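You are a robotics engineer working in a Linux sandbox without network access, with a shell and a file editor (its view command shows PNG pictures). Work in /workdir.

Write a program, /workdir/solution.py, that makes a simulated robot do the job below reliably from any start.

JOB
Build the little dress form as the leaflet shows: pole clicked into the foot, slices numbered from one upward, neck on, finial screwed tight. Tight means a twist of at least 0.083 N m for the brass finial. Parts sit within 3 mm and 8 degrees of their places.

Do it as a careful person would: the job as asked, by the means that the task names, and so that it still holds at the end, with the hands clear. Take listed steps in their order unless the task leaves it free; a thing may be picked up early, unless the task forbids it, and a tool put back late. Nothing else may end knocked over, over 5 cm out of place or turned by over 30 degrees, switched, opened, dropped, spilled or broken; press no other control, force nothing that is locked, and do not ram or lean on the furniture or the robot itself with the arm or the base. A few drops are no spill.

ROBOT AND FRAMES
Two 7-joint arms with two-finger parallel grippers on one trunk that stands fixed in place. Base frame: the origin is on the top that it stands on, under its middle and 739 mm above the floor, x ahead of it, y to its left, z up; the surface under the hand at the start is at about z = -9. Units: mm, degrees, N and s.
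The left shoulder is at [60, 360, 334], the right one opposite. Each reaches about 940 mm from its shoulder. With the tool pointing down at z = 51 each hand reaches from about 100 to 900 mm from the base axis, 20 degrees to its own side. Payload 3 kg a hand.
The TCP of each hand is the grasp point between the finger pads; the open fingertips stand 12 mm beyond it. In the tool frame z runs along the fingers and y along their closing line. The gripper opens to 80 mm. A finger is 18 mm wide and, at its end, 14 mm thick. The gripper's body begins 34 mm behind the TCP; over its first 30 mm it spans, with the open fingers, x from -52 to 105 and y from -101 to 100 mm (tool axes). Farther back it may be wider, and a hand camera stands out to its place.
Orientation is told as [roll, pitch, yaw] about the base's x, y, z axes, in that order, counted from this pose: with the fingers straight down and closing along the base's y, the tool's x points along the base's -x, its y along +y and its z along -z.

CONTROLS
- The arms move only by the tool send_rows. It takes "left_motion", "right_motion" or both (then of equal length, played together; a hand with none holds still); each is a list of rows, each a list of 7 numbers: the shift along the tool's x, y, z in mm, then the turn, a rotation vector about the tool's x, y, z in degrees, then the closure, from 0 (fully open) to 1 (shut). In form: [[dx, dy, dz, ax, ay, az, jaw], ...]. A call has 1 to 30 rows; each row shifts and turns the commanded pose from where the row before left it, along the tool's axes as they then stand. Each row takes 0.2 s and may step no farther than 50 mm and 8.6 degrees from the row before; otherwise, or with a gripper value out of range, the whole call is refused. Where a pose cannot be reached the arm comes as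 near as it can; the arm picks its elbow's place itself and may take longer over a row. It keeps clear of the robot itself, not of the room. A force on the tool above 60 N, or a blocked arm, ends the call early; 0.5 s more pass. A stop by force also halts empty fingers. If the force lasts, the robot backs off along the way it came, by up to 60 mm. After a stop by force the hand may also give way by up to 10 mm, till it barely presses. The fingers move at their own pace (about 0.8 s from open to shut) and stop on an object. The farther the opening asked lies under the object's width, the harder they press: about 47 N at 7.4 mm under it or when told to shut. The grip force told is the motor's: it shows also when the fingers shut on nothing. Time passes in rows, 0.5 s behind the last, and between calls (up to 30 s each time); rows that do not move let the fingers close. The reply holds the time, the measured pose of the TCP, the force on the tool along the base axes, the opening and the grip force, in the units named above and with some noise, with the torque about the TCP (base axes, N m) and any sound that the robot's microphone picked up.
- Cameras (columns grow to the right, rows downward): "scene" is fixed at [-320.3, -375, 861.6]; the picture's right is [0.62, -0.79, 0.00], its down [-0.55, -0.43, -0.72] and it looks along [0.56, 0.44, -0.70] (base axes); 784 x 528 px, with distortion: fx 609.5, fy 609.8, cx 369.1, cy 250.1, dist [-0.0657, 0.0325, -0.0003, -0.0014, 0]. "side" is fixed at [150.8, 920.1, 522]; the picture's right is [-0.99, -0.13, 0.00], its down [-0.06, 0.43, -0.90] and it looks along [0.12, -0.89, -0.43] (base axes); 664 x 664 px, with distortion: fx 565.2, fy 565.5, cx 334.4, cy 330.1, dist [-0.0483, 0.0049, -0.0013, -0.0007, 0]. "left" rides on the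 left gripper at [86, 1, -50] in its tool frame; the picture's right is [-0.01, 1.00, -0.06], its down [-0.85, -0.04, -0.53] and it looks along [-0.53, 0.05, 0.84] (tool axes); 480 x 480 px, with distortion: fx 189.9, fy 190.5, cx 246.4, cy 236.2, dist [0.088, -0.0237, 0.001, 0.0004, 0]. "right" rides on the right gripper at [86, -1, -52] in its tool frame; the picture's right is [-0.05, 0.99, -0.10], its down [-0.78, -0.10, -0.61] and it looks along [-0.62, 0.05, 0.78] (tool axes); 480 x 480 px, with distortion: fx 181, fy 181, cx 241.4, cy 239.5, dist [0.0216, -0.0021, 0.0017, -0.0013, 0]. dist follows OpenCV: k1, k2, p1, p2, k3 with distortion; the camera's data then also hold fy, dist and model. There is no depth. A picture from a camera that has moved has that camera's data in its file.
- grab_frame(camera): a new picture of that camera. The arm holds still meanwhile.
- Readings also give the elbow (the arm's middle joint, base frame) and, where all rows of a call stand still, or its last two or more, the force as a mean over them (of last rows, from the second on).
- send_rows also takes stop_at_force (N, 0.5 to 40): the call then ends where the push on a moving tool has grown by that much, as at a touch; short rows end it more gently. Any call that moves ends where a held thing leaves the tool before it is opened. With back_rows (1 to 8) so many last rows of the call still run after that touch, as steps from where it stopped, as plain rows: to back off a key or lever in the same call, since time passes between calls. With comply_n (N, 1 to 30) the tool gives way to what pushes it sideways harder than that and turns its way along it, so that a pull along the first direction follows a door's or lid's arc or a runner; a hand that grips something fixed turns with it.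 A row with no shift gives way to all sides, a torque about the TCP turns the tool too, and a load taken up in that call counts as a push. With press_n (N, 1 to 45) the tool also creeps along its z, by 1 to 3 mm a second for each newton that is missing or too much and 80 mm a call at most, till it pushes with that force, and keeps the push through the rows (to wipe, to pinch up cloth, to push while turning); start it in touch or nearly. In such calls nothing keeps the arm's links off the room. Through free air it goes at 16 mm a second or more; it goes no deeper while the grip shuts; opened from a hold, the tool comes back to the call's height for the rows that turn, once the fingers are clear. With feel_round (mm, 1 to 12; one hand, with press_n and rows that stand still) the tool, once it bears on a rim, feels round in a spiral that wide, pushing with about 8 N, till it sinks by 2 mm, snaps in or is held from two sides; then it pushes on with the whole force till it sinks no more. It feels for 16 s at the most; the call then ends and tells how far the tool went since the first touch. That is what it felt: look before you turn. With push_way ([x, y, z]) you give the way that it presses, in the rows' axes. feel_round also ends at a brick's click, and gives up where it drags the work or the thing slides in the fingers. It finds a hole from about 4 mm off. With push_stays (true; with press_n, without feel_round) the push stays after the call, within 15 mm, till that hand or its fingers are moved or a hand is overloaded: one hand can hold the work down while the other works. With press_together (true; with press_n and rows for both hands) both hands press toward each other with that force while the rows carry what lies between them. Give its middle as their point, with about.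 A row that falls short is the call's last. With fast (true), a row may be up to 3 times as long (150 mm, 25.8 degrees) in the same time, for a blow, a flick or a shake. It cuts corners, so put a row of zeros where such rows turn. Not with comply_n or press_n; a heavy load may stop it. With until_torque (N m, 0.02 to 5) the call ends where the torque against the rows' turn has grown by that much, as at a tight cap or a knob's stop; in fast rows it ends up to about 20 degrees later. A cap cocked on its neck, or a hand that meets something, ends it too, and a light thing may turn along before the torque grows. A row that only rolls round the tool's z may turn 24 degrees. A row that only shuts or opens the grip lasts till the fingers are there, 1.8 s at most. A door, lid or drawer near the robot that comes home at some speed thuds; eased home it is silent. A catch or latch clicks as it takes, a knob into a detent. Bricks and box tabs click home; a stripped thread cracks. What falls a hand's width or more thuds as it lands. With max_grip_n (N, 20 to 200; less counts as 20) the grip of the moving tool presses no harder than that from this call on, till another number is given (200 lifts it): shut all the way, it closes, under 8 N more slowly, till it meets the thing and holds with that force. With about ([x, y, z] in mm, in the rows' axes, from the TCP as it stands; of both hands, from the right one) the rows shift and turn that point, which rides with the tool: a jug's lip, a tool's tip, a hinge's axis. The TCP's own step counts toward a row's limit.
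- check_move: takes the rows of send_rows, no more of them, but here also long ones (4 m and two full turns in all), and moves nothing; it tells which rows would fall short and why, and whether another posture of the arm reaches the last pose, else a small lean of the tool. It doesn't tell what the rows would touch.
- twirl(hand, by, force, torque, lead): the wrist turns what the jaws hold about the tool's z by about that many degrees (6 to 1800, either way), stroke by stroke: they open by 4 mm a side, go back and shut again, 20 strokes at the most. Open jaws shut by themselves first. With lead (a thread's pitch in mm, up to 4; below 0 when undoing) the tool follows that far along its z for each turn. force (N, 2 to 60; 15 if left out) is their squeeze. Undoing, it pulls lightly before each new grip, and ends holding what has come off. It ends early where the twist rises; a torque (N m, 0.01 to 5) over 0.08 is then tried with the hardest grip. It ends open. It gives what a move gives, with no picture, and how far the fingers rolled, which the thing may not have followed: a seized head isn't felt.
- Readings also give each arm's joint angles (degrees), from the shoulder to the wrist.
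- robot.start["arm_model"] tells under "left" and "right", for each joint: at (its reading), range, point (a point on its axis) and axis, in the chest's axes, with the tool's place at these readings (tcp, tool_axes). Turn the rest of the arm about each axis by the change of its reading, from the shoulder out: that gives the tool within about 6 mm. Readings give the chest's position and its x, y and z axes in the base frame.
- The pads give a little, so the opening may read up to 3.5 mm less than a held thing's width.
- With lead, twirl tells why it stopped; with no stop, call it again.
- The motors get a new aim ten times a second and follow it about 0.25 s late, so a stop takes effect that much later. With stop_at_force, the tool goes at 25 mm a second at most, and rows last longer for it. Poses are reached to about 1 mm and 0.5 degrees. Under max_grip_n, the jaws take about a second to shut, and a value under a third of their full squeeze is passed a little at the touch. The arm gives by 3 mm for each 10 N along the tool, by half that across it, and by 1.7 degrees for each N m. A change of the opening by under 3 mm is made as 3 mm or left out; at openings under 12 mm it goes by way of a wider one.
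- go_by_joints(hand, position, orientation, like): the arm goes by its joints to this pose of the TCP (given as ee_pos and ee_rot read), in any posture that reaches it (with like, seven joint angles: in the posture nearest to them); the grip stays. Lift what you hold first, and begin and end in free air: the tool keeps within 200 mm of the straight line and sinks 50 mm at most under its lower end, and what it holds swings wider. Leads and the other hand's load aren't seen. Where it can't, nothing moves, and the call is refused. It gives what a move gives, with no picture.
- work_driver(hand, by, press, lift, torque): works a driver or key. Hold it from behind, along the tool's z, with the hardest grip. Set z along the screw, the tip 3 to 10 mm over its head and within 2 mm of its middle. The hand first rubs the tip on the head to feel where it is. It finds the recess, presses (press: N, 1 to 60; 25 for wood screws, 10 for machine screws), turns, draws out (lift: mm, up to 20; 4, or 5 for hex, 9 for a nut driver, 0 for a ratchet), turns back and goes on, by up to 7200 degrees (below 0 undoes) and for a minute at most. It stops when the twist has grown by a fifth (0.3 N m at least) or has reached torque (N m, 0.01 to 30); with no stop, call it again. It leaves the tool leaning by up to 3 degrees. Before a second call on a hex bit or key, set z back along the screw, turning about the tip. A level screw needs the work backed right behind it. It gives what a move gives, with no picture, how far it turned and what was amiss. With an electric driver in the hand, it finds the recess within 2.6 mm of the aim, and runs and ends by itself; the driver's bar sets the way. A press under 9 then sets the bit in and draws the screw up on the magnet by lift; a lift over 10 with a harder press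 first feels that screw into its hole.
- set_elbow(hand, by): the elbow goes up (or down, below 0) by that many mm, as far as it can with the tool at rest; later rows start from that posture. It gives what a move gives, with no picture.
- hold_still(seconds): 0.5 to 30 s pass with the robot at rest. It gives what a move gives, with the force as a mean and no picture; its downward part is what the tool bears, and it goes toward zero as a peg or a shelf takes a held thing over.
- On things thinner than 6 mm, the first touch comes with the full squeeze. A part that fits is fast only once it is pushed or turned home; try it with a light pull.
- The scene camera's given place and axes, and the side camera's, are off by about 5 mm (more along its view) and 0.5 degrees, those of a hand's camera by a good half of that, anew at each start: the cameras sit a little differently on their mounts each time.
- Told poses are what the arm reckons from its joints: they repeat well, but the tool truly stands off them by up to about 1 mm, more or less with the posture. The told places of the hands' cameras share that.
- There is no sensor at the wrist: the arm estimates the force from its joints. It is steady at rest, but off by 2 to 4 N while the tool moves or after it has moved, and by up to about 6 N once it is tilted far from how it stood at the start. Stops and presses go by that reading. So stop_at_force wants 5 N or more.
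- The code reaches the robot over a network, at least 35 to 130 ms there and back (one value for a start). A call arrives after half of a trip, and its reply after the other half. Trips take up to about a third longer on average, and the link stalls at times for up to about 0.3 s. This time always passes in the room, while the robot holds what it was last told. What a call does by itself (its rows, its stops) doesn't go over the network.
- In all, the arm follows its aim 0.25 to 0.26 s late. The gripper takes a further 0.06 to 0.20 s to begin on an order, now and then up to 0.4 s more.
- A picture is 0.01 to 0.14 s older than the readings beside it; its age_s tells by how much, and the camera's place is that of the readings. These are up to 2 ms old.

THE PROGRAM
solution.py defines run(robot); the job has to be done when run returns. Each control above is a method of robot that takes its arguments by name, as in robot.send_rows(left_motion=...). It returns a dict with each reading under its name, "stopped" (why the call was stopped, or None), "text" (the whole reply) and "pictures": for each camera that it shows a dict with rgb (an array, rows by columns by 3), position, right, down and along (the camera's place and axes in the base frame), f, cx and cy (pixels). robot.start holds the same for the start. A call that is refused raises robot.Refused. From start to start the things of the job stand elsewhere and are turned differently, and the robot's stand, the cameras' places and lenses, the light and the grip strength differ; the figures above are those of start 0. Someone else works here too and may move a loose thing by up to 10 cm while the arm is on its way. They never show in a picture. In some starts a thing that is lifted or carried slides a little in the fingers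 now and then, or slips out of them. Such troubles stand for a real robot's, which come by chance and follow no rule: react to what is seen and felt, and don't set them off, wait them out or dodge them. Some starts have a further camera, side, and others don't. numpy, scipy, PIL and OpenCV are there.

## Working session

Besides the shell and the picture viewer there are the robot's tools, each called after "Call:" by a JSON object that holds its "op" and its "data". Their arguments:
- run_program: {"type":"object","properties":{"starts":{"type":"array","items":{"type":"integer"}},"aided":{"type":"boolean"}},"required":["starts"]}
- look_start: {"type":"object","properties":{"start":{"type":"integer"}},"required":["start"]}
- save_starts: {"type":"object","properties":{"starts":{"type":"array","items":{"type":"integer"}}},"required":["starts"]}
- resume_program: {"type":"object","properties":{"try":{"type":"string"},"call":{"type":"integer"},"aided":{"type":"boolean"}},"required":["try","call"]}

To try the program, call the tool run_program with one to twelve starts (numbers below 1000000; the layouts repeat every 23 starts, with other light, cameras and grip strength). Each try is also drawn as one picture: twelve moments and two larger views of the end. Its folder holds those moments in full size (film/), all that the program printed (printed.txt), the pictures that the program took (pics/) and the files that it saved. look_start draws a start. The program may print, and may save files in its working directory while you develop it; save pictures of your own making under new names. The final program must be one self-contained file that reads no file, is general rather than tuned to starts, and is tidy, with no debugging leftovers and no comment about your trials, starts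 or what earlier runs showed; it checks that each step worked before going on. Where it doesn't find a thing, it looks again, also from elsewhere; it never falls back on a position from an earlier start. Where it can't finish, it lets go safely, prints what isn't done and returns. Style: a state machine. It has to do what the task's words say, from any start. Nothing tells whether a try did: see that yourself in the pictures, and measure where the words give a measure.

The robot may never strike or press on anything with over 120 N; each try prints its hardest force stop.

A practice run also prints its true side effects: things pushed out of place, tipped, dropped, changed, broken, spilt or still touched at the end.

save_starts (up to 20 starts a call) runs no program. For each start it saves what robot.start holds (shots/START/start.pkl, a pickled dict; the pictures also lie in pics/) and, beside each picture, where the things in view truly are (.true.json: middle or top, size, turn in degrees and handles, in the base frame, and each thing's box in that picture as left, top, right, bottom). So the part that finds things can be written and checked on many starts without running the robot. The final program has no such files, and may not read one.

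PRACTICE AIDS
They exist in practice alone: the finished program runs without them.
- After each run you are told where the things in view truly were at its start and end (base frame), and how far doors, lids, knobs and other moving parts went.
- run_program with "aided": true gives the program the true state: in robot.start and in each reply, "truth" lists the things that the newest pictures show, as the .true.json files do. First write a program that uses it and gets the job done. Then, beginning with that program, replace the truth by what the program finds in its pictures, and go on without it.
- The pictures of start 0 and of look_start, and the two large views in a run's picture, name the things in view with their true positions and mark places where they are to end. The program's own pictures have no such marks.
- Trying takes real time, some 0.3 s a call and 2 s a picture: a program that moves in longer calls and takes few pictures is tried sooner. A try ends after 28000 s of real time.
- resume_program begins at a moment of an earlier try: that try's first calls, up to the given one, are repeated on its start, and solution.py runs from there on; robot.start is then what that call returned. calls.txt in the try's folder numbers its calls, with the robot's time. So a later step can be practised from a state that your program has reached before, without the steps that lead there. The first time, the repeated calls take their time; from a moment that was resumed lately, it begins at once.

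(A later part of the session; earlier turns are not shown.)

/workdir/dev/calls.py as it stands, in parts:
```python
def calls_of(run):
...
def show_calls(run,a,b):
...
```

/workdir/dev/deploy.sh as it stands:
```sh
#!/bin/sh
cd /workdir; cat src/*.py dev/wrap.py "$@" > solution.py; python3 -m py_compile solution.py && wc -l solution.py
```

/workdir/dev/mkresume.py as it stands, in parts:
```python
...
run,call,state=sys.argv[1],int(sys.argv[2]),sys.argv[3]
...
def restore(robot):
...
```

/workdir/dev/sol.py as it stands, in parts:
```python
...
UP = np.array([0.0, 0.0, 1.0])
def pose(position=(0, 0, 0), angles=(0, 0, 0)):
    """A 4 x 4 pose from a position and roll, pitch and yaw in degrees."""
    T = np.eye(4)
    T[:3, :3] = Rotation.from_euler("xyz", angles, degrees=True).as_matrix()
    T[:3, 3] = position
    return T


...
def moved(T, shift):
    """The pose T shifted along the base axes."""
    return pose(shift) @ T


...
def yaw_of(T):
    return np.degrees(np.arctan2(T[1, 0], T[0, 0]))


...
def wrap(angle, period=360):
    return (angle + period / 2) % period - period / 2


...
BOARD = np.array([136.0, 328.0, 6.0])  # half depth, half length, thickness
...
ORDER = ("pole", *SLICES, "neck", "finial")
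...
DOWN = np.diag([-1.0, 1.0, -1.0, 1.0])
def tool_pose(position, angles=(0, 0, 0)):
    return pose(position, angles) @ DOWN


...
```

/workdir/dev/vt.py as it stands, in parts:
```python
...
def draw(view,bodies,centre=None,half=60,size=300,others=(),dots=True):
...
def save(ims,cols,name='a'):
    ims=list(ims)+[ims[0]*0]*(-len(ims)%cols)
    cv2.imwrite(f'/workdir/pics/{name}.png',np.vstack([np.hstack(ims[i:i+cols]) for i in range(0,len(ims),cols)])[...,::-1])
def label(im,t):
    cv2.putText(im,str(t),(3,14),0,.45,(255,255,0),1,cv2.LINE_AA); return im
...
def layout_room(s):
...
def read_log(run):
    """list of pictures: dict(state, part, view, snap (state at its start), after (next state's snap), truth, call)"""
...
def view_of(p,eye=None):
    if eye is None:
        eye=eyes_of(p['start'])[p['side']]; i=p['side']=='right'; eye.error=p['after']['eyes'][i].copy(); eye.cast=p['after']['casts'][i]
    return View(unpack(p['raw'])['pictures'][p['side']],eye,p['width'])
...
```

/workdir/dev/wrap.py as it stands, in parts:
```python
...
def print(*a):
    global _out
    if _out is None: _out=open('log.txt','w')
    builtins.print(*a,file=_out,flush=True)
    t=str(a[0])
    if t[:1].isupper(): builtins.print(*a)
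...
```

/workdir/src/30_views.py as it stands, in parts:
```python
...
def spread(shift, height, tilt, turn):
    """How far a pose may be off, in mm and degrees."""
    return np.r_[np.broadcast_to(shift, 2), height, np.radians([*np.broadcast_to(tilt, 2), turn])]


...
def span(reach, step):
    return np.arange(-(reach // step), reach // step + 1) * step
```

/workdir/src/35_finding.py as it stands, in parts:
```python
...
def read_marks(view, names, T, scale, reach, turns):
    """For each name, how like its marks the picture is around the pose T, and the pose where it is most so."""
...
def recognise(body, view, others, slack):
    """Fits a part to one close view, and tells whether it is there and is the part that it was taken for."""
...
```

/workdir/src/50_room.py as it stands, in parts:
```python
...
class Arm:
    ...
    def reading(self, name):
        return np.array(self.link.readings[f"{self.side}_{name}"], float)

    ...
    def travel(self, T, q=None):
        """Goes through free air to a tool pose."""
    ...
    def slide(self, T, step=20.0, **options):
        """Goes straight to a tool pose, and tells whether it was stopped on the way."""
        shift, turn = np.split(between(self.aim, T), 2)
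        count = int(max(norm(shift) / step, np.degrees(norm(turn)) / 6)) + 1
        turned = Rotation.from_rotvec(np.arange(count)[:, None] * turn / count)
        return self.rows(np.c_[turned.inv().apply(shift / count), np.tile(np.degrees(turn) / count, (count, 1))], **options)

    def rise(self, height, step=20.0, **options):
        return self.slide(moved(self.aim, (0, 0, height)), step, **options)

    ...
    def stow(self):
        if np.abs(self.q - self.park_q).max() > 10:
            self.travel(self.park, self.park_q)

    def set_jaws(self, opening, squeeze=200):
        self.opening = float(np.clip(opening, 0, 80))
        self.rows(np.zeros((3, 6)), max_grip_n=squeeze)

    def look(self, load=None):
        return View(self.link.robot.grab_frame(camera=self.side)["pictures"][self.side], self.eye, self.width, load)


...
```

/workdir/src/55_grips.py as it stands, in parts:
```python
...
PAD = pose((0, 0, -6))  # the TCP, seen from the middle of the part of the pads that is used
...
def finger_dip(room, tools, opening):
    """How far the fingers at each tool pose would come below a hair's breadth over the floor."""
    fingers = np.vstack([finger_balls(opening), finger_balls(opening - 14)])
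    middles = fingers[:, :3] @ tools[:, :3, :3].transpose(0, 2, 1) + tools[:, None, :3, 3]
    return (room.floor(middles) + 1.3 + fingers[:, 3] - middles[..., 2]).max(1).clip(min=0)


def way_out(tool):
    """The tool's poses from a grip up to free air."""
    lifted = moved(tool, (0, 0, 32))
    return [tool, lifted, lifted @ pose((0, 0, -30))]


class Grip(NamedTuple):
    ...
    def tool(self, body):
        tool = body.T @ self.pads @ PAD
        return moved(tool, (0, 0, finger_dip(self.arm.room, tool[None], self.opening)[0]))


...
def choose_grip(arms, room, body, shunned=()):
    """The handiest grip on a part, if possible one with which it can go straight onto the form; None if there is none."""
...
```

Call:
{"op": "run_program", "data": {"starts": [1,2,4,5], "aided": true}}

```text
start 1: the program ran to its end; ended at 674 s after 411 calls; force stops 0; side effects: none; picture: runs/021_start1/film.png
truly, at the start (base frame, mm): iron foot middle [322.0, -90.0, 33.0], turned 19.0 degrees; number one slice middle [373.0, -372.0, 12.0], turned 34.0 degrees; number two slice middle [281.0, 117.0, 12.0], turned -58.0 degrees; number three slice middle [202.0, -127.0, 10.0], turned -173.0 degrees; number four slice middle [504.0, 198.0, 11.0], turned -157.0 degrees; number five slice middle [451.0, -1.0, 12.0], turned -89.0 degrees; number six slice middle [377.0, -226.0, 12.0], turned -91.0 degrees; number seven slice middle [419.0, 97.0, 12.0], turned -74.0 degrees; number eight slice middle [486.0, -329.0, 12.0], turned 93.0 degrees; wooden neck middle [422.0, 211.0, 13.0], turned 35.0 degrees; flat pole middle [464.0, -181.0, 97.0], turned -87.0 degrees; brass finial middle [206.0, 213.0, 19.0], turned 128.0 degrees; leaflet middle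 [627.0, -161.0, 131.0], turned -87.0 degrees
truly, at the end (base frame, mm): iron foot middle [323.0, -89.0, 33.0], turned 15.0 degrees; number one slice middle [322.0, -89.0, 70.0], turned 16.0 degrees; number two slice middle [322.0, -89.0, 85.0], turned -166.0 degrees; number three slice middle [322.0, -89.0, 101.0], turned -166.0 degrees; number four slice middle [322.0, -90.0, 117.0], turned -166.0 degrees; number five slice middle [322.0, -89.0, 133.0], turned 14.0 degrees; number six slice middle [322.0, -89.0, 149.0], turned 14.0 degrees; number seven slice middle [322.0, -89.0, 164.0], turned -167.0 degrees; number eight slice middle [322.0, -89.0, 180.0], turned -165.0 degrees; wooden neck middle [322.0, -89.0, 197.0], turned 15.0 degrees; flat pole middle [323.0, -89.0, 128.0], turned 14.0 degrees; brass finial middle [323.0, -89.0, 223.0], turned -147.0 degrees; leaflet middle [627.0, -161.0, 131.0], turned -87.0 degrees
FETCH: the fingers met something on the way to slice 8
INSPECT: the neck is not to be seen in its place
The dress form is built.

start 2: the program ran to its end; ended at 1397 s after 758 calls; force stops 0; side effects: none; picture: runs/021_start2/film.png
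truly, at the start (base frame, mm): iron foot middle [395.0, -51.0, 26.0], turned -1.0 degrees; number one slice middle [218.0, -55.0, 7.0], turned 89.0 degrees; number two slice middle [348.0, -250.0, 7.0], turned 47.0 degrees; number three slice middle [245.0, 48.0, 7.0], turned -88.0 degrees; number four slice middle [372.0, 233.0, 7.0], turned -45.0 degrees; number five slice middle [445.0, 140.0, 7.0], turned -41.0 degrees; number six slice middle [365.0, 68.0, 7.0], turned 138.0 degrees; number seven slice middle [219.0, -235.0, 7.0], turned -5.0 degrees; number eight slice middle [337.0, -414.0, 4.0], turned -107.0 degrees; wooden neck middle [439.0, 258.0, 8.0], turned 28.0 degrees; flat pole middle [423.0, -167.0, 86.0], turned -88.0 degrees; brass finial middle [479.0, 221.0, 13.0], turned 104.0 degrees; leaflet middle [615.0, -129.0, 126.0], turned -98.0 degrees; orange t-shirt middle [359.0, 440.0, 24.0], its own corners (two of the hem, then the upper outer ends) [[370.0, 405.0, 0.0], [375.0, 431.0, -5.0], [448.0, 491.0, -5.0], [256.0, 418.0, -5.0]], the middle of its top edge [344.0, 484.0, -5.0], 21% lying open; blue work board middle [341.0, -60.0, 8.0], turned -93.0 degrees
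truly, at the end (base frame, mm): iron foot middle [396.0, -52.0, 26.0], turned -1.0 degrees; number one slice middle [395.0, -52.0, 61.0], turned -1.0 degrees; number two slice middle [396.0, -52.0, 75.0], turned -4.0 degrees; number three slice middle [396.0, -53.0, 90.0], turned 0.0 degrees; number four slice middle [396.0, -52.0, 105.0], turned 0.0 degrees; number five slice middle [395.0, -52.0, 120.0], turned -1.0 degrees; number six slice middle [395.0, -52.0, 135.0], turned 179.0 degrees; number seven slice middle [395.0, -53.0, 150.0], turned -1.0 degrees; number eight slice middle [396.0, -52.0, 164.0], turned -1.0 degrees; wooden neck middle [396.0, -52.0, 180.0], turned 0.0 degrees; flat pole middle [396.0, -52.0, 116.0], turned -1.0 degrees; brass finial middle [396.0, -52.0, 204.0], turned -112.0 degrees
FETCH: slice 3 did not come up
FETCH: slice 3 did not come up
FETCH: slice 3 did not come up
FETCH: slice 3 did not come up
FETCH: slice 3 did not come up
FETCH: slice 8 did not come up
FETCH: slice 8 did not come up
FETCH: slice 8 did not come up
FETCH: the fingers missed slice 8
FETCH: slice 8 did not come up
FETCH: slice 8 is not where it was
FETCH: slice 8 did not come up
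FETCH: the finial is not where it was
The dress form is built.

start 4: the program ran to its end; ended at 1089 s after 617 calls; force stops 6, the hardest at 127 N; side effects: none; picture: runs/021_start4/film.png
truly, at the start (base frame, mm): iron foot middle [334.0, 4.0, 29.0], turned -179.0 degrees; number one slice middle [432.0, -175.0, 9.0], turned -126.0 degrees; number two slice middle [226.0, 159.0, 8.0], turned -115.0 degrees; number three slice middle [453.0, -27.0, 9.0], turned 0.0 degrees; number four slice middle [370.0, 208.0, 9.0], turned -149.0 degrees; number five slice middle [472.0, 140.0, 9.0], turned 155.0 degrees; number six slice middle [244.0, -215.0, 9.0], turned 46.0 degrees; number seven slice middle [261.0, -89.0, 9.0], turned 80.0 degrees; number eight slice middle [415.0, -340.0, 9.0], turned 48.0 degrees; wooden neck middle [290.0, 296.0, 10.0], turned 41.0 degrees; flat pole middle [445.0, -113.0, 89.0], turned 85.0 degrees; brass finial middle [247.0, 325.0, 14.0], turned -128.0 degrees; leaflet middle [638.0, -47.0, 129.0], turned -94.0 degrees; blue work board middle [364.0, -4.0, 11.0], turned -95.0 degrees; orange t-shirt middle [374.0, 519.0, 27.0], its own corners (two of the hem, then the upper outer ends) [[384.0, 483.0, 3.0], [390.0, 510.0, -2.0], [463.0, 569.0, -3.0], [270.0, 499.0, -2.0]], the middle of its top edge [359.0, 563.0, -2.0], 21% lying open
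truly, at the end (base frame, mm): iron foot middle [335.0, 4.0, 29.0], turned -179.0 degrees; number one slice middle [335.0, 5.0, 63.0], turned 179.0 degrees; number two slice middle [335.0, 4.0, 78.0], turned 177.0 degrees; number three slice middle [334.0, 4.0, 93.0], turned 0.0 degrees; number four slice middle [335.0, 4.0, 108.0], turned 180.0 degrees; number five slice middle [335.0, 4.0, 123.0], turned 180.0 degrees; number six slice middle [334.0, 5.0, 138.0], turned -1.0 degrees; number seven slice middle [335.0, 4.0, 153.0], turned 0.0 degrees; number eight slice middle [414.0, -346.0, 8.0], turned 41.0 degrees; wooden neck middle [290.0, 296.0, 10.0], turned 41.0 degrees; flat pole middle [335.0, 4.0, 119.0], turned 180.0 degrees; brass finial middle [247.0, 325.0, 14.0], turned -129.0 degrees
LOWER: the pole did not go onto the form
FETCH: slice 3 did not come up
FETCH: slice 3 did not come up
FETCH: slice 3 did not come up
FETCH: the fingers missed slice 4
FETCH: the fingers missed slice 8
FETCH: the fingers missed slice 8
FETCH: the fingers missed slice 8
FETCH: the fingers missed slice 8
FETCH: the fingers missed slice 8
FETCH: the fingers missed slice 8
FETCH: the fingers missed slice 8
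FETCH: the fingers missed slice 8
FETCH: the fingers missed slice 8
Not done: slice 8, the neck, the finial

start 5: the program ran to its end; ended at 782 s after 448 calls; force stops 0; side effects: none; picture: runs/021_start5/film.png
truly, at the start (base frame, mm): iron foot middle [307.0, 14.0, 25.0], turned -3.0 degrees; number one slice middle [318.0, -149.0, 5.0], turned 116.0 degrees; number two slice middle [219.0, 213.0, 4.0], turned -68.0 degrees; number three slice middle [188.0, -55.0, 5.0], turned 86.0 degrees; number four slice middle [444.0, 29.0, 5.0], turned 82.0 degrees; number five slice middle [360.0, 224.0, 5.0], turned 136.0 degrees; number six slice middle [215.0, -251.0, 5.0], turned 22.0 degrees; number seven slice middle [393.0, 142.0, 5.0], turned -112.0 degrees; number eight slice middle [418.0, -277.0, 5.0], turned -64.0 degrees; wooden neck middle [312.0, 322.0, 6.0], turned -63.0 degrees; flat pole middle [411.0, -100.0, 85.0], turned 81.0 degrees; brass finial middle [447.0, 311.0, 12.0], turned 13.0 degrees; leaflet middle [601.0, -25.0, 125.0], turned -99.0 degrees; blue work board middle [339.0, 16.0, 7.0], turned -99.0 degrees
truly, at the end (base frame, mm): iron foot middle [307.0, 14.0, 25.0], turned -3.0 degrees; number one slice middle [307.0, 14.0, 60.0], turned 179.0 degrees; number two slice middle [307.0, 14.0, 75.0], turned 179.0 degrees; number three slice middle [306.0, 14.0, 90.0], turned -5.0 degrees; number four slice middle [306.0, 14.0, 104.0], turned -5.0 degrees; number five slice middle [306.0, 14.0, 119.0], turned 175.0 degrees; number six slice middle [307.0, 14.0, 134.0], turned -4.0 degrees; number seven slice middle [306.0, 14.0, 149.0], turned 175.0 degrees; number eight slice middle [418.0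, -298.0, 5.0], turned -38.0 degrees; wooden neck middle [312.0, 322.0, 6.0], turned -63.0 degrees; flat pole middle [307.0, 14.0, 115.0], turned 175.0 degrees; brass finial middle [447.0, 311.0, 12.0], turned 13.0 degrees
FETCH: the fingers missed slice 8
FETCH: slice 8 did not come up
FETCH: the fingers missed slice 8
FETCH: slice 8 did not come up
FETCH: the fingers missed slice 8
FETCH: slice 8 did not come up
FETCH: the fingers missed slice 8
FETCH: slice 8 did not come up
FETCH: the fingers missed slice 8
Not done: slice 8, the neck, the finial
```

```bash
cd /workdir && cat > dev/fetches.py <<'E'
for run in sys.argv[1:]:
    C=calls_of(run); print(run)
    for i in range(1,len(C)):
        name,kw,r,st=C[i]
        if st[0]!='fetch' or name!='send_rows' or isinstance(r,str): continue
        s=[k for k in kw if k.endswith('_motion')][0][:-7]; m=np.array(kw[s+'_motion'])
        if m[-1][6]==1 and not m[:,:6].any():
            part=ORDER[st[1]['count']]; p=C[i-1][2]; nx=[c[2] for c in C[i+1:i+3] if c[0]=='send_rows' and c[3][0]=='fetch']
            T,sc=st[1]['things'][part]; H=DOWN@inv(tool_pose(p[s+'_ee_pos'],p[s+'_ee_rot']))@T
            bad=len(nx)<2 or nx[-1]['stopped'] or r['stopped']
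            if bad or part in(2,3,8): print(' ',i,part,'H',H[:3,3].round(0),Rotation.from_matrix(H[:3,:3]).as_euler('xyz',degrees=True).round(0),'w',r[s+'_width'],[x[s+'_width'] for x in nx],'grip',r[s+'_finger_force'],'F',np.round(r[s+'_wrist_force']),'dz %.1f'%(r[s+'_ee_pos'][2]-p[s+'_ee_pos'][2]),(r['stopped'] or '')[28:90])
E
./py 021_start1 021_start2 021_start4 021_start5 019_start0 < dev/fetches.py
```

```text
021_start1
  91 2 H [ -2.  -0. -14.] [  -0.   -0. -180.] w 55.5 [55.5, 55.5] grip 60.4 F [ 1. -0.  1.] dz -0.1 
  110 3 H [  2.  -1. -13.] [ -0. -18.   1.] w 51.4 [51.4, 51.4] grip 60.6 F [ 0.  0. -0.] dz 0.3 
  241 8 H [  1.   0. -13.] [  -0.   -0. -180.] w 46.2 [46.2, 46.2] grip 60.8 F [0. 0. 2.] dz -0.1 
021_start2
  73 2 H [  0.  -0. -13.] [   0.    0. -180.] w 51.8 [51.8, 51.8] grip 34.9 F [ 0. -1.  1.] dz 0.1 
  96 3 H [ -0.   0. -13.] [   0.    0. -180.] w 47.2 [0.0] grip 36.3 F [-1. -1.  3.] dz 1.4 
  129 3 H [  0.   0. -13.] [ 0. -0. -0.] w 47.5 [0.0] grip 35.0 F [2. 1. 4.] dz 0.7 
  161 3 H [  2.  -0. -15.] [   0.   18. -180.] w 46.6 [0.0] grip 35.2 F [-0. -0.  5.] dz 1.4 
  194 3 H [  2.  -0. -14.] [  0. -18.   0.] w 47.2 [0.0] grip 35.7 F [2. 3. 3.] dz 0.9 
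  226 3 H [ -1.   0. -13.] [  0.  -0. 180.] w 47.4 [0.0] grip 35.7 F [-0.  1.  3.] dz 1.1 
  259 3 H [ -0.  -0. -13.] [-0. -0.  0.] w 47.7 [47.7, 47.7] grip 36.2 F [3. 1. 1.] dz 0.5 
  353 8 H [  2.  -1. -12.] [  -0.    9. -180.] w 42.0 [13.9] grip 35.4 F [-0. -2.  9.] dz 2.9 
  392 8 H [  2.  -1. -13.] [  0. -18.  -0.] w 41.7 [0.0] grip 33.9 F [-3. -1. 12.] dz 3.2 
  425 8 H [ -1.   0. -13.] [ 0.  9. -0.] w 40.8 [0.0] grip 34.6 F [-2.  2. 11.] dz 3.3 
  458 8 H [ -0.   0. -14.] [  -0.  -18. -180.] w 0.0 [] grip 28.0 F [2. 0. 1.] dz 14.4 : the held thing left the tool; the commanded pose is now the 
  490 8 H [  1.   0. -14.] [ -3.   8. 160.] w 40.6 [0.0] grip 35.2 F [-1. -2. 10.] dz 3.4 
  552 8 H [ -3.  -0. -14.] [  -0.   -9. -180.] w 41.4 [0.0] grip 35.1 F [-3. -1. 11.] dz 3.0 
  585 8 H [  3.   0. -14.] [  0.  36. 180.] w 44.5 [44.5, 44.5] grip 36.2 F [ 1. -1.  0.] dz 0.0 
021_start4
  110 2 H [  0.   0. -15.] [  0.   0. 180.] w 51.6 [51.6, 51.6] grip 59.5 F [ 0. -2.  2.] dz 0.1 
  127 3 H [ -1.   0. -13.] [  0.  -0. 180.] w 46.8 [0.0] grip 59.2 F [-2. -1.  4.] dz 1.6 
  159 3 H [  3.  -0. -14.] [ -0. -18.  -0.] w 46.2 [0.0] grip 58.6 F [-3.  3.  6.] dz 1.9 
  191 3 H [ -0.  -1. -14.] [  0.   0. -10.] w 44.8 [16.6] grip 58.5 F [-0.  0.  9.] dz 5.3 
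  230 3 H [ 14.   1. -11.] [ -0.  18. 180.] w 46.1 [46.1, 46.1] grip 58.5 F [-3. -2.  7.] dz 1.7 
  248 4 H [  0.   1. -14.] [   0.    0. -180.] w 0.0 [] grip 43.1 F [-1.  0.  2.] dz 0.0 
  359 8 H [ -0.   0. -14.] [ 0.  0. -0.] w 0.0 [] grip 45.1 F [-1. -0.  3.] dz 12.6 ): the force on the tool passed its limit at 72 N (the reading
  391 8 H [  1.   1. -13.] [ 0. -9. -0.] w 0.0 [] grip 42.3 F [-2. -2. 18.] dz 13.8 
  422 8 H [ -1.  -0. -14.] [ 0.  0. -0.] w 0.0 [] grip 42.9 F [-1. -1.  2.] dz 13.3 ): the held thing left the tool; the commanded pose is now the
  454 8 H [ -0.   0. -13.] [   0.   -0. -180.] w 0.0 [] grip 41.9 F [-1. -1.  2.] dz 13.1 ): the force on the tool passed its limit at 78 N (the reading
  486 8 H [ -1.   0. -13.] [-0.  0. -0.] w 0.0 [] grip 45.7 F [0. 1. 2.] dz 13.3 ): the force on the tool passed its limit at 107 N (the readin
  518 8 H [ -0.  -0. -14.] [-0.  0. -0.] w 0.0 [] grip 45.8 F [ 2. -1.  2.] dz 12.5 ): the held thing left the tool; the commanded pose is now the
  550 8 H [ -0.  -1. -13.] [   0.   -0. -180.] w 0.0 [] grip 46.0 F [-1. -2.  1.] dz 13.2 ): the force on the tool passed its limit at 127 N (the readin
  582 8 H [ -1.  -0. -14.] [   0.    0. -180.] w 3.1 [] grip 0.0 F [-2.  0.  1.] dz 12.8 ): the force on the tool passed its limit at 60 N (the reading
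  614 8 H [ -1.   0. -14.] [0. 0. 0.] w 0.0 [] grip 45.7 F [-2. -0.  5.] dz 12.7 ): the force on the tool passed its limit at 83 N (the reading
021_start5
  74 2 H [ -0.  -0. -15.] [   0.    0. -179.] w 52.0 [52.0, 52.0] grip 56.2 F [ 1. -2.  0.] dz 0.0 
  98 3 H [ -0.  -1. -17.] [   0.   -0. -180.] w 46.0 [46.0, 46.0] grip 56.9 F [ 1. -3.  0.] dz 0.4 
  190 8 H [ -1.   0. -13.] [0. 0. 0.] w 0.0 [] grip 43.6 F [0. 3. 2.] dz 13.8 : the held thing left the tool; the commanded pose is now the 
  221 8 H [  2.  -1. -14.] [  0. -18.   0.] w 41.5 [0.0] grip 56.2 F [-0. -2. 11.] dz 3.6 
  253 8 H [  1.  -1. -14.] [ -2.   9. 170.] w 0.0 [] grip 43.9 F [0. 4. 0.] dz 14.9 : the held thing left the tool; the commanded pose is now the 
  284 8 H [  2.  -0. -13.] [ -3.   8. 160.] w 41.5 [0.0] grip 56.6 F [ 3. -3.  5.] dz 3.8 
  316 8 H [  0.  -1. -13.] [  0.  -0. 180.] w 0.0 [] grip 43.9 F [1. 3. 2.] dz 14.2 : the held thing left the tool; the commanded pose is now the 
  348 8 H [ -1.  -0. -13.] [0. 0. 0.] w 41.0 [0.0] grip 52.9 F [ 0. -4. 12.] dz 4.6 
  380 8 H [ -0.  -1. -13.] [  0.  -0. 180.] w 0.0 [] grip 44.0 F [-1.  3.  4.] dz 13.4 : the held thing left the tool; the commanded pose is now the 
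  412 8 H [ -0.  -0. -13.] [ -0.  -0. 180.] w 42.8 [0.0] grip 55.8 F [-0. -2.  5.] dz 1.1 
  444 8 H [  3.  -2. -14.] [   0.   18. -180.] w 0.0 [] grip 43.7 F [ 1.  4. -0.] dz 15.1 : the held thing left the tool; the commanded pose is now the 
019_start0
  110 2 H [ -1.  -0. -14.] [ 0. -0.  0.] w 52.5 [52.5, 52.5] grip 47.0 F [-0. -1.  2.] dz 0.0 
  130 3 H [ -1.  -0. -18.] [   0.    0. -160.] w 50.4 [50.4, 50.4] grip 46.5 F [ 1. -0. -0.] dz -0.2 
  237 8 H [ -1.   1. -13.] [  0.  -9. 180.] w 44.4 [44.4, 44.4] grip 46.9 F [ 0. -1.  1.] dz -0.1 
```

```bash
cd /workdir && for s in 1 2; do grep -E "twist" runs/021_start$s/log.txt | sed -E 's/ +/ /g' | cut -c1-80; done; grep -h -E "lowered" runs/021_start*/log.txt | awk '{printf "%s ", $2}'; grep -B3 "INSPECT" runs/021_start1/log.txt | cut -c1-100
```

```text
 twist 0.05 [-0.3 0.8 0.4] [323.8 -90.8 226.3] 84.2
 twist -0.02 [ 0.5 0.2 -0.6] [322.8 -89.5 222.1] 75.6
 twist -0.13 [-1. -0.4 -0.3] [324.4 -90.1 221.3] 73.5
 twist -0.10 [0.4 1. 1. ] [324.5 -89.9 221.2] 72.2
 twist -0.06 [0.3 0.5 0.4] [324.1 -89.8 221.2] 70.7
 twist 0.04 [ 0. -1. 1.2] [324.5 -90.3 221.1] 80.2
 twist -0.06 [ 0.1 -0.3 0.6] [324.3 -90.5 221.5] 78.1
 twist -0.09 [-0.2 0.3 0.2] [324.2 -90.4 221.4] 77.4
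 twist 0.08 [-0.4 0.5 0.4] [324.3 -90.2 220.9] 76.4
 twist 0.06 [-0.9 0.7 0.6] [324.5 -90. 222.4] -3.1
 twist 0.45 [0.4 0.5 0.3] [323.9 -89.9 222.8] -148.8
 twist 0.41 [1.1 0.1 0.2] [322.7 -90.1 223.1] -176.9
 twist 0.02 [1.5 1.8 1.7] [395.3 -50.4 207. ] -175.4
 twist 0.01 [0.9 0.8 0.5] [395.8 -51.7 203.1] -179.7
 twist 0.01 [2.2 1.4 0.4] [395.4 -50.9 204.3] -177.7
 twist 0.01 [1.2 0.2 1.2] [395.7 -51.6 203.3] -174.9
 twist -0.04 [2.7 0.2 0.6] [396.2 -52.1 204.9] 2.7
 twist -0.04 [1.3 0.9 0.9] [395.6 -51.7 204.4] -134.8
 twist 0.00 [2.3 0.6 1.3] [395.7 -52.1 204.8] -179.5
 twist 0.04 [1.7 0.7 0.8] [395.1 -51.9 202.8] -177.0
 twist 0.20 [1.3 1.5 0.2] [395.8 -51.8 204.3] -103.2
 twist 0.20 [1.5 0.5 1.7] [396.5 -51.1 205.2] 83.9
0.8 -0.5 0.1 20.1 39.9 39.3 35.7 34.8 34.1 38.7 39.6 39.4 27.0 2.8 18.8 39.8 39.9 39.4 39.6 39.3 39.6 39.6 30.1 27.0 1.0 4.4 -1.0 -1.0 -1.0 -0.8 -0.9 -2.3 -2.4 18.2 39.5 40.1 35.1 38.7 39.8 40.0 10.4 39.2 19.2 39.4 10.9 39.8 39.1 39.8 39.4 39.2 39.4    lowered 27.0 [0. 0.] off [0.48 0.15]
inspect neck call 269 pic 62 t 391.1
   mounted neck 0.54 [0.33 0.05 3.45]
INSPECT: the neck is not to be seen in its place
```

```bash
cd /workdir && ./py <<'E'
ims=[]
for run,part in(('021_start1',8),('021_start2',8),('021_start2',3)):
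    P=[p for p in read_log(run) if p['state']=='line_up' and p['part']==part]
    v=view_of(P[-1]); ims.append(label(draw(v,[],v.tool[:3,3],95,480),run))
save(ims,3)
E
```

```text
(no output)
```

View /workdir/pics/a.png

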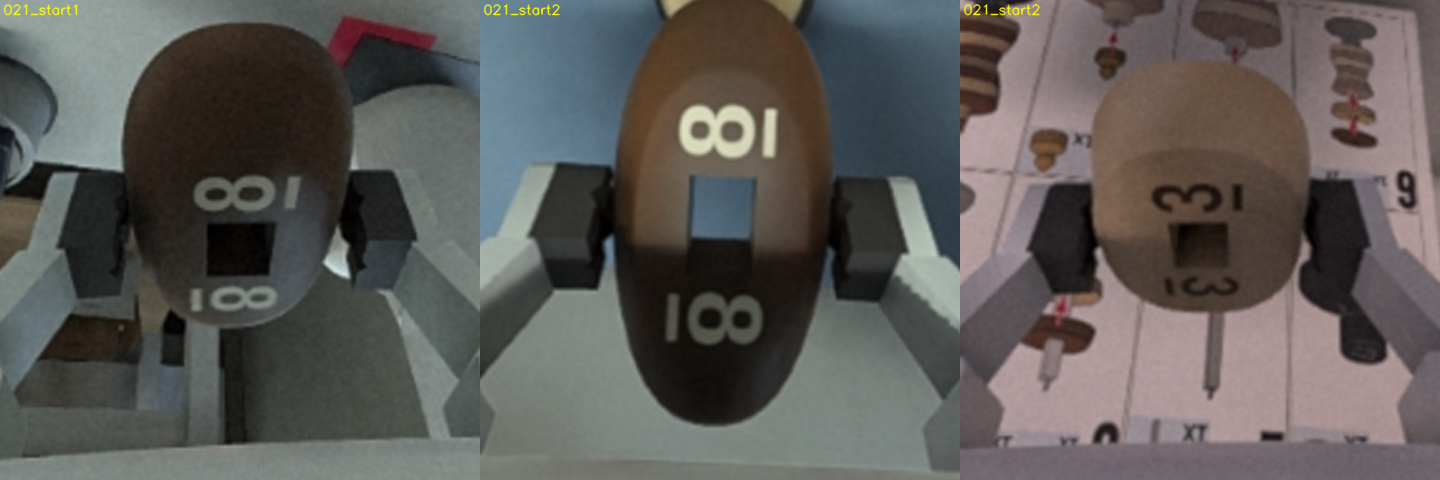

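```bash
cd /workdir && grep -n "^fetch 8" runs/021_start4/log.txt runs/021_start5/log.txt | head -12; ./py 021_start4 352 FETCH < dev/mkresume.py; ./py <<'E'
show_calls('021_start4',351,360)
E
```

```text
runs/021_start4/log.txt:228:fetch 8 call 352 pic 88 t 566.4
runs/021_start4/log.txt:245:fetch 8 call 384 pic 99 t 622.1
runs/021_start4/log.txt:261:fetch 8 call 416 pic 110 t 689.8
runs/021_start4/log.txt:278:fetch 8 call 447 pic 121 t 746.0
runs/021_start4/log.txt:295:fetch 8 call 479 pic 132 t 805.7
runs/021_start4/log.txt:312:fetch 8 call 511 pic 143 t 871.5
runs/021_start4/log.txt:329:fetch 8 call 543 pic 154 t 933.2
runs/021_start4/log.txt:346:fetch 8 call 575 pic 165 t 995.0
runs/021_start4/log.txt:363:fetch 8 call 607 pic 176 t 1061.4
runs/021_start5/log.txt:132:fetch 8 call 184 pic 42 t 268.2
runs/021_start5/log.txt:149:fetch 8 call 215 pic 53 t 319.8
runs/021_start5/log.txt:167:fetch 8 call 247 pic 64 t 382.5
snapshot of fetch count 8 first call of it: 353
351 inspect send_r r (4, [-0.4, 0.4, -61.3, 0.0, 0.0, -0.0], 0.18)  [334.5, 4.3, 237.4] [0.5, -0.6, 0.0] F [-1.2, 0.2, -0.6] Tz -0.22 w 65.3   t 566.4
352 inspect pic {'camera': 'right'}
353 fetch send_r r (3, [0.0, 0.0, 0.0, 0.0, 0.0, 0.0], 0.25) {'max_grip_n': 200} [334.7, 4.3, 236.9] [0.5, -0.6, 0.0] F [-1.2, 0.3, -0.3] Tz -0.22 w 60.2   t 568.5
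354 fetch go_by_ r   [337.9, 1.7, 236.9] [0.5, -0.6, 0.0] F [-2.2, 1.4, 0.4] Tz -0.12 w 60.2   t 569.6
355 fetch go_by_ r   [415.0, -344.6, 77.2] [4.8, -5.7, 47.9] F [-0.8, -0.5, 3.0] Tz -0.12 w 60.2   t 573.4
356 fetch pic {'camera': 'right'}
357 fetch send_r r (2, [-0.4, 0.2, 30.1, 0.1, -0.4, -0.2], 0.25)  [415.0, -339.8, 47.3] [4.7, -6.2, 48.0] F [-1.3, -0.9, -0.1] Tz -0.08 w 60.2   t 574.6
358 fetch send_r r (7, [3.4, -2.6, 31.7, -0.0, -0.0, -0.0], 0.25) {'stop_at_force': 7} [415.2, -340.4, 16.1] [4.7, -6.1, 48.0] F [-0.5, -0.7, 1.7] Tz -0.09 w 60.2   t 576.6
359 fetch send_r r (3, [0.0, 0.0, 0.0, 0.0, 0.0, 0.0], 1.0) {'max_grip_n': 200} [415.1, -340.3, 28.7] [4.7, -6.4, 47.9] F [-0.6, -0.3, 3.0] Tz -0.11 w 0.0 stopped in row 3 (right hand):  t 577.9
360 recover send_r r (3, [0.0, 0.0, 0.0, 0.0, 0.0, 0.0], 0.82) {'max_grip_n': 200} [415.0, -340.3, 28.8] [4.7, -6.4, 47.9] F [-0.9, 0.4, 0.4] Tz -0.13 w 14.0   t 579.3
```

```bash
cd /workdir && ./py 021_start5 184 FETCH < dev/mkresume.py; cat > dev/exp.py <<'E'
def run(robot):
  try:
    b=restore(robot); spy=b.link.robot; room=b.room; body=room.things[8]
    arm=b.arm=b.arms[1]; arm.other.stow()
    def st(tag): print('  ',tag,'z',arm.reading('ee_pos')[2],'F',arm.reading('wrist_force'),'w',arm.width,'g',arm.reading('finger_force'))
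    def trial(pitch,press,squeeze,move=None,roll=0):
        arm.set_jaws(60)
        def tool():
            T=body.T@tool_pose((0,0,7.5))@pose(angles=(roll,pitch,0))@PAD
            return moved(T,finger_dip(room,T[None],60)[0]*UP)
        arm.travel(way_out(tool())[-1])
        v=arm.look(); body.T=read_marks(v,[8],body.T,body.scale,20,span(30,5))[8][1]; recognise(body,v,[],spread(2,.1,.1,3))
        print('trial pitch',pitch,'press',press,'squeeze',squeeze,'roll',roll,'floor %.1f'%room.board[2,3],'full %.1f'%(46.8*body.scale))
        down,lifted,free=way_out(tool()); arm.slide(lifted)
        arm.slide(moved(down,-8*UP),3,stop_at_force=6); st('touch (plan %.1f)'%down[2,3])
        if press: arm.rise(-press*0.3,2); st('pressed')
        arm.set_jaws(46.8*body.scale-9,squeeze); st('shut')
        if move is not None:
            arm.slide(moved(arm.aim,move)@pose(angles=(0,0,-40)),6); body.T=moved(body.T,move)@pose(angles=(0,0,40)); st('moved')
        else:
            rest=arm.T; arm.slide(moved(rest,10*UP),4); st('lifted')
            if arm.reading('finger_force')<8: arm.set_jaws(60)
            arm.slide(moved(rest,UP),4,stop_at_force=6)
        arm.set_jaws(60); arm.rise(50)
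    trial(0,0,20,np.array([-80,100,0.]))
    for a in ((0,10,20),(0,30,20),(20,10,20),(20,30,20),(42,10,20),(42,30,20),(42,45,20)): trial(*a)
  except Exception: print(traceback.format_exc())
E
dev/deploy.sh dev/res.py dev/exp.py
```

```text
snapshot of fetch count 8 first call of it: 185
1842 solution.py
```

Call:
{"op": "resume_program", "data": {"try": "021_start5", "call": 184}}

```text
start 5: the program ran to its end; ended at 415 s after 93 calls; force stops 0; side effects: none; picture: runs/022_start5/film.png
truly, at the start (base frame, mm): iron foot middle [307.0, 14.0, 25.0], turned -3.0 degrees; number one slice middle [318.0, -149.0, 5.0], turned 116.0 degrees; number two slice middle [219.0, 213.0, 4.0], turned -68.0 degrees; number three slice middle [188.0, -55.0, 5.0], turned 86.0 degrees; number four slice middle [444.0, 29.0, 5.0], turned 82.0 degrees; number five slice middle [360.0, 224.0, 5.0], turned 136.0 degrees; number six slice middle [215.0, -251.0, 5.0], turned 22.0 degrees; number seven slice middle [393.0, 142.0, 5.0], turned -112.0 degrees; number eight slice middle [418.0, -277.0, 5.0], turned -64.0 degrees; wooden neck middle [312.0, 322.0, 6.0], turned -63.0 degrees; flat pole middle [411.0, -100.0, 85.0], turned 81.0 degrees; brass finial middle [447.0, 311.0, 12.0], turned 13.0 degrees; leaflet middle [601.0, -25.0, 125.0], turned -99.0 degrees; blue work board middle [339.0, 16.0, 7.0], turned -99.0 degrees
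truly, at the end (base frame, mm): iron foot middle [307.0, 14.0, 25.0], turned -3.0 degrees; number one slice middle [307.0, 14.0, 60.0], turned 179.0 degrees; number two slice middle [307.0, 14.0, 75.0], turned 179.0 degrees; number three slice middle [306.0, 14.0, 90.0], turned -5.0 degrees; number four slice middle [306.0, 14.0, 104.0], turned -5.0 degrees; number five slice middle [306.0, 14.0, 119.0], turned 175.0 degrees; number six slice middle [307.0, 14.0, 134.0], turned -4.0 degrees; number seven slice middle [306.0, 14.0, 149.0], turned 175.0 degrees; number eight slice middle [339.0, -168.0, 5.0], turned -23.0 degrees; wooden neck middle [312.0, 323.0, 6.0], turned -63.0 degrees; flat pole middle [307.0, 14.0, 115.0], turned 175.0 degrees; brass finial middle [447.0, 311.0, 12.0], turned 13.0 degrees; blue work board middle [339.0, 16.0, 7.0], turned -99.0 degrees; leaflet middle [601.0, -26.0, 125.0], turned -99.0 degrees
```

```bash
cd /workdir && grep -v -E "reads|recognise|!" runs/022_start5/log.txt | sed -E 's/ +/ /g' | cut -c1-150
```

```text
trial pitch 0 press 0 squeeze 20 roll 0 floor -2.8 full 46.9
 touch (plan 12.0) z 10.0 F [ 1.3 -2.2 1.4] w 60.0 g 0.0
 shut z 11.2 F [ 0.8 -1. 4.8] w 45.0 g 16.0
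 moved z 13.4 F [ 5.1 -3.6 8. ] w 43.2 g 17.2
trial pitch 0 press 10 squeeze 20 roll 0 floor -2.8 full 46.9
 touch (plan 12.0) z 10.1 F [0.9 0.6 1.7] w 60.2 g 0.0
 pressed z 10.0 F [-1.4 -1.9 11.6] w 60.2 g 0.1
 shut z 10.0 F [ 0.3 -0.4 10.9] w 45.8 g 16.9
 lifted z 20.2 F [ 1.1 -0.1 1. ] w 38.0 g 0.4
trial pitch 0 press 30 squeeze 20 roll 0 floor -2.8 full 46.9
 touch (plan 12.0) z 10.2 F [ 0.4 -1.7 1.9] w 60.0 g 0.1
 pressed z 10.1 F [-5.6 -5.4 28.5] w 60.0 g 0.0
 shut z 10.1 F [-5. -1.7 27.9] w 46.2 g 16.0
 lifted z 20.3 F [ 2.6 -1. 2.3] w 38.2 g 0.2
trial pitch 20 press 10 squeeze 20 roll 0 floor -2.8 full 46.9
 touch (plan 12.3) z 12.2 F [1.8 0.5 2.2] w 60.2 g 0.1
 pressed z 12.2 F [-1.4 -0.2 12. ] w 60.2 g 0.1
 shut z 12.2 F [ 2.1 0.9 12. ] w 45.0 g 16.3
 lifted z 22.8 F [ 1.6 -0.5 1.1] w 37.0 g 1.9
trial pitch 20 press 30 squeeze 20 roll 0 floor -2.8 full 46.9
 touch (plan 12.3) z 12.5 F [1.4 0.5 3. ] w 60.0 g 0.1
 pressed z 12.2 F [-7.7 -1.9 31.8] w 60.0 g 0.0
 shut z 12.2 F [-2.6 -1.2 29.2] w 45.2 g 16.5
 lifted z 22.0 F [ 1.4 0.1 -1.3] w 44.8 g 15.8
trial pitch 42 press 10 squeeze 20 roll 0 floor -2.8 full 46.9
 touch (plan 12.6) z 12.9 F [3. 0. 3.2] w 59.8 g 0.1
 pressed z 12.8 F [ 2.7 0.3 12.7] w 59.8 g 0.0
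 shut z 12.8 F [ 1.4 -2.3 13.1] w 45.2 g 16.8
 lifted z 23.0 F [ 3. 0.3 -0.4] w 38.2 g 0.1
trial pitch 42 press 30 squeeze 20 roll 0 floor -2.8 full 46.9
 touch (plan 12.6) z 12.8 F [2.2 0.9 1.7] w 60.2 g 0.1
 pressed z 12.6 F [-5.5 -1. 33.7] w 60.2 g 0.1
 shut z 12.8 F [-0.7 -0.2 32.6] w 45.5 g 16.5
 lifted z 23.0 F [ 1.9 -0.3 0.2] w 38.2 g 0.0
trial pitch 42 press 45 squeeze 20 roll 0 floor -2.8 full 46.9
 touch (plan 12.6) z 12.8 F [0.6 1.1 1.4] w 60.2 g 0.0
 pressed z 12.5 F [-10.4 -2.3 49. ] w 60.2 g 0.1
 shut z 12.6 F [-4. 0.2 48.2] w 46.0 g 16.8
 lifted z 23.1 F [2.7 1.8 1.5] w 37.8 g 0.5
```

```bash
cd /workdir && sed -i 's/if bad or part in(2,3,8)/if bad or part in(7,3,8)/' dev/fetches.py && ./py 021_start2 021_start4 021_start5 < dev/fetches.py | grep -E "^ +[0-9]+ 7"; ./py <<'E'
for s in range(23):
    link,room,L,R,T=layout_room(s); o=[]
    for k in (3,7,8):
        b=room.things[k]; P=inv(room.board)@b.T; d=np.abs(P[:2,3])-BOARD[:2]*room.scale
        o.append(f"{k}: {P[0,3]:5.0f} {P[1,3]:5.0f} out {d.max():4.0f} yaw {wrap(yaw_of(P),180):4.0f} tilt {T[k]['tilt']:2.0f}")
    print(f'{s:2}',' | '.join(o))
E
```

```text
  334 7 H [ -1.  -0. -14.] [-0. -0. -0.] w 51.4 [51.4, 51.3] grip 36.4 F [3. 0. 2.] dz -0.2 
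  335 7 H [ -0.  -1. -13.] [ 0. -0.  0.] w 51.4 [51.4, 51.4] grip 59.7 F [-1.  0.  0.] dz -0.3 
  172 7 H [  0.  -0. -13.] [  0.   0. 180.] w 52.0 [52.0, 52.0] grip 56.5 F [0. 2. 2.] dz -0.1 
 0 3:  -174    21 out   38 yaw  -72 tilt  0 | 7:  -127   272 out   -9 yaw   25 tilt  0 | 8:   -94  -244 out  -42 yaw   88 tilt  0
 1 3:  -164   -40 out   20 yaw    4 tilt  6 | 7:    64   172 out  -80 yaw  -77 tilt  0 | 8:   109  -257 out  -35 yaw  -90 tilt  0
 2 3:  -102   103 out  -33 yaw  -85 tilt  0 | 7:  -113  -181 out  -22 yaw   -2 tilt  0 | 8:    15  -354 out   28 yaw   76 tilt  5
 3 3:  -143   -81 out   -2 yaw   60 tilt  0 | 7:  -116   313 out  -29 yaw    1 tilt  0 | 8:   143  -289 out   -2 yaw  -17 tilt  0
 4 3:    91   -15 out  -45 yaw    5 tilt  0 | 7:   -95   -95 out  -40 yaw   85 tilt  0 | 8:    80  -331 out    5 yaw   53 tilt  8
 5 3:  -138   -94 out    2 yaw  -85 tilt 12 | 7:    34   133 out -103 yaw   77 tilt  0 | 8:   124  -277 out  -13 yaw  -55 tilt  0
 6 3:   -81  -282 out  -47 yaw   43 tilt  0 | 7:    31  -171 out -105 yaw   38 tilt  0 | 8:   131  -263 out   -5 yaw   16 tilt  0
 7 3:  -163   -43 out   18 yaw   59 tilt  7 | 7:    77    69 out  -68 yaw   19 tilt  0 | 8:   147  -292 out    2 yaw   -3 tilt  7
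 8 3:  -201   -18 out   67 yaw   50 tilt  0 | 7:    67   156 out  -68 yaw   12 tilt  0 | 8:   126  -250 out   -9 yaw   -2 tilt  0
 9 3:  -122   237 out  -15 yaw  -82 tilt  0 | 7:     4  -259 out  -71 yaw   -9 tilt  0 | 8:   154  -294 out   18 yaw   13 tilt  6
10 3:    93  -247 out  -44 yaw  -68 tilt  0 | 7:   -50   117 out  -87 yaw   80 tilt  0 | 8:     7  -128 out -130 yaw  -52 tilt  0
11 3:  -164   -16 out   19 yaw   62 tilt  7 | 7:   140  -288 out   -4 yaw   63 tilt  0 | 8:  -104  -250 out  -41 yaw   39 tilt  0
12 3:  -121   -29 out  -20 yaw   52 tilt  0 | 7:   -82  -325 out  -14 yaw   47 tilt  0 | 8:   123  -314 out  -17 yaw  -41 tilt  0
13 3:  -147   -55 out    2 yaw    8 tilt  8 | 7:   -20   150 out -125 yaw  -71 tilt  0 | 8:   136  -322 out   -9 yaw   82 tilt  0
14 3:  -130   -45 out   -9 yaw   38 tilt  0 | 7:    12   123 out -128 yaw   86 tilt  0 | 8:   115  -237 out  -25 yaw  -16 tilt  0
15 3:  -104   150 out  -37 yaw   -1 tilt  0 | 7:    15  -119 out -126 yaw   -5 tilt  0 | 8:   110  -297 out  -31 yaw  -85 tilt  0
16 3:   111    88 out  -24 yaw  -59 tilt  0 | 7:    15  -123 out -120 yaw  -66 tilt  0 | 8:    23  -342 out   16 yaw   56 tilt  6
17 3:  -127   -31 out  -10 yaw   62 tilt  0 | 7:    89   169 out  -48 yaw   31 tilt  0 | 8:    65  -233 out  -72 yaw  -23 tilt  0
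18 3:  -208  -108 out   65 yaw   52 tilt  0 | 7:   -47  -345 out   -1 yaw  -75 tilt  0 | 8:   101  -243 out  -43 yaw  -41 tilt  0
19 3:  -192   -16 out   49 yaw  -87 tilt  0 | 7:    39  -187 out -104 yaw   80 tilt  0 | 8:   -34  -342 out   -3 yaw    1 tilt  0
20 3:  -234   -53 out   97 yaw   73 tilt  0 | 7:    -8   137 out -129 yaw  -82 tilt  0 | 8:   -78  -257 out  -59 yaw    3 tilt  0
21 3:  -154    15 out   10 yaw   53 tilt  9 | 7:  -103   162 out  -41 yaw  -85 tilt  0 | 8:   146  -329 out    2 yaw    6 tilt  0
22 3:  -150  -107 out   10 yaw  -81 tilt  9 | 7:   -23  -175 out -116 yaw  -87 tilt  0 | 8:   101  -274 out  -38 yaw   32 tilt  0
```

```bash
cd /workdir && grep -n "^fetch 3" runs/021_start4/log.txt runs/021_start2/log.txt | head -12; ./py 021_start4 120 FETCH < dev/mkresume.py; cat > dev/exp.py <<'E'
def run(robot):
  try:
    b=restore(robot); spy=b.link.robot; room=b.room; body=room.things[3]
    g=choose_grip(b.arms,room,body); arm=b.arm=g.arm; arm.other.stow(); side=180*(g.pads[1,1]<0)
    def trial(h,squeeze,pitch=0,shift=0,roll=0,skew=0):
        arm.set_jaws(64)
        def tool():
            T=body.T@tool_pose((shift,0,5),(0,0,side+skew))@pose(angles=(roll,pitch,0))@PAD
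            return moved(T,(finger_dip(room,T[None],52)[0]-1.3+h)*UP)
        arm.travel(way_out(tool())[-1])
        v=arm.look(); body.T=read_marks(v,[3],body.T,body.scale,20,span(30,5))[3][1]; recognise(body,v,[],spread(2,.1,.1,3))
        down,lifted,free=way_out(tool()); arm.slide(lifted)
        arm.slide(down,5,stop_at_force=6); z=arm.T[2,3]
        arm.set_jaws(50.8*body.scale-9-h/2,squeeze); o=f"h {h} sq {squeeze} pitch {pitch} shift {shift} roll {roll}: z {z:.1f} dz {arm.T[2,3]-z:.1f} Fz {arm.reading('wrist_force')[2]} w {arm.width} g {arm.reading('finger_force')}"
        rest=arm.T; arm.slide(moved(rest,14*UP),4); b.link.call('hold_still',seconds=1); print('  ',o,'-> w',arm.width,'g',arm.reading('finger_force'))
        if arm.reading('finger_force')<8: arm.set_jaws(64)
        else: arm.slide(moved(rest,UP),4,stop_at_force=6)
        arm.set_jaws(64); arm.rise(40)
    for h in (-1,2,4,6,8,10,12):
        trial(h,20); trial(h,200)
    for a in ((2,20,18,12),(2,200,18,12),(6,20,18,12),(2,20,0,12),(2,20,0,-12),(2,20,36),(7,20,36),(1,20,0,0,8)): trial(*a)
  except Exception: print(traceback.format_exc())
E
dev/deploy.sh dev/res.py dev/exp.py
```

```text
runs/021_start4/log.txt:83:fetch 3 call 121 pic 23 t 169.2
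runs/021_start4/log.txt:101:fetch 3 call 153 pic 34 t 223.6
runs/021_start4/log.txt:119:fetch 3 call 185 pic 45 t 286.9
runs/021_start4/log.txt:140:fetch 3 call 223 pic 57 t 356.3
runs/021_start2/log.txt:55:fetch 3 call 89 pic 22 t 147.1
runs/021_start2/log.txt:71:fetch 3 call 123 pic 33 t 203.6
runs/021_start2/log.txt:88:fetch 3 call 155 pic 44 t 267.0
runs/021_start2/log.txt:105:fetch 3 call 188 pic 55 t 332.9
runs/021_start2/log.txt:122:fetch 3 call 220 pic 66 t 394.5
runs/021_start2/log.txt:138:fetch 3 call 253 pic 77 t 460.8
snapshot of inspect count 2 first call of it: 119
1837 solution.py
```

```bash
cd /workdir && ./py 021_start4 121 FETCH < dev/mkresume.py; dev/deploy.sh dev/res.py dev/exp.py
```

```text
snapshot of fetch count 3 first call of it: 122
1837 solution.py
```

Call:
{"op": "resume_program", "data": {"try": "021_start4", "call": 121}}

```text
start 4: the program ran to its end; ended at 451 s after 211 calls; force stops 0; side effects: none; picture: runs/023_start4/film.png
truly, at the start (base frame, mm): iron foot middle [334.0, 4.0, 29.0], turned -179.0 degrees; number one slice middle [432.0, -175.0, 9.0], turned -126.0 degrees; number two slice middle [226.0, 159.0, 8.0], turned -115.0 degrees; number three slice middle [453.0, -27.0, 9.0], turned 0.0 degrees; number four slice middle [370.0, 208.0, 9.0], turned -149.0 degrees; number five slice middle [472.0, 140.0, 9.0], turned 155.0 degrees; number six slice middle [244.0, -215.0, 9.0], turned 46.0 degrees; number seven slice middle [261.0, -89.0, 9.0], turned 80.0 degrees; number eight slice middle [415.0, -340.0, 9.0], turned 48.0 degrees; wooden neck middle [290.0, 296.0, 10.0], turned 41.0 degrees; flat pole middle [445.0, -113.0, 89.0], turned 85.0 degrees; brass finial middle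 [247.0, 325.0, 14.0], turned -128.0 degrees; leaflet middle [638.0, -47.0, 129.0], turned -94.0 degrees; blue work board middle [364.0, -4.0, 11.0], turned -95.0 degrees; orange t-shirt middle [374.0, 519.0, 27.0], its own corners (two of the hem, then the upper outer ends) [[384.0, 483.0, 3.0], [390.0, 510.0, -2.0], [463.0, 569.0, -3.0], [270.0, 499.0, -2.0]], the middle of its top edge [359.0, 563.0, -2.0], 21% lying open
truly, at the end (base frame, mm): iron foot middle [336.0, 13.0, 29.0], turned 179.0 degrees; number one slice middle [336.0, 13.0, 63.0], turned 178.0 degrees; number two slice middle [336.0, 13.0, 78.0], turned 178.0 degrees; number three slice middle [454.0, -26.0, 9.0], turned 0.0 degrees; number four slice middle [371.0, 210.0, 9.0], turned -149.0 degrees; number five slice middle [473.0, 142.0, 9.0], turned 155.0 degrees; number six slice middle [244.0, -213.0, 9.0], turned 46.0 degrees; number seven slice middle [261.0, -87.0, 9.0], turned 80.0 degrees; number eight slice middle [416.0, -338.0, 9.0], turned 48.0 degrees; wooden neck middle [291.0, 298.0, 10.0], turned 41.0 degrees; flat pole middle [336.0, 13.0, 119.0], turned 178.0 degrees; brass finial middle [247.0, 326.0, 14.0], turned -125.0 degrees; blue work board middle [365.0, -2.0, 11.0], turned -95.0 degrees; leaflet middle [638.0, -47.0, 129.0], turned -94.0 degrees
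Traceback (most recent call last):
  File "solution.py", line 1836, in run
    for a in ((2,20,18,12),(2,200,18,12),(6,20,18,12),(2,20,0,12),(2,20,0,-12),(2,20,36),(7,20,36),(1,20,0,0,8)): trial(*a)
                                                                                                                  ~~~~~^^^^
  File "solution.py", line 1825, in trial
    arm.travel(way_out(tool())[-1])
    ~~~~~~~~~~^^^^^^^^^^^^^^^^^^^^^
  File "solution.py", line 1148, in travel
    raise Trouble(f"no room for the {self.side} arm")
<run_path>.Trouble: no room for the right arm
```

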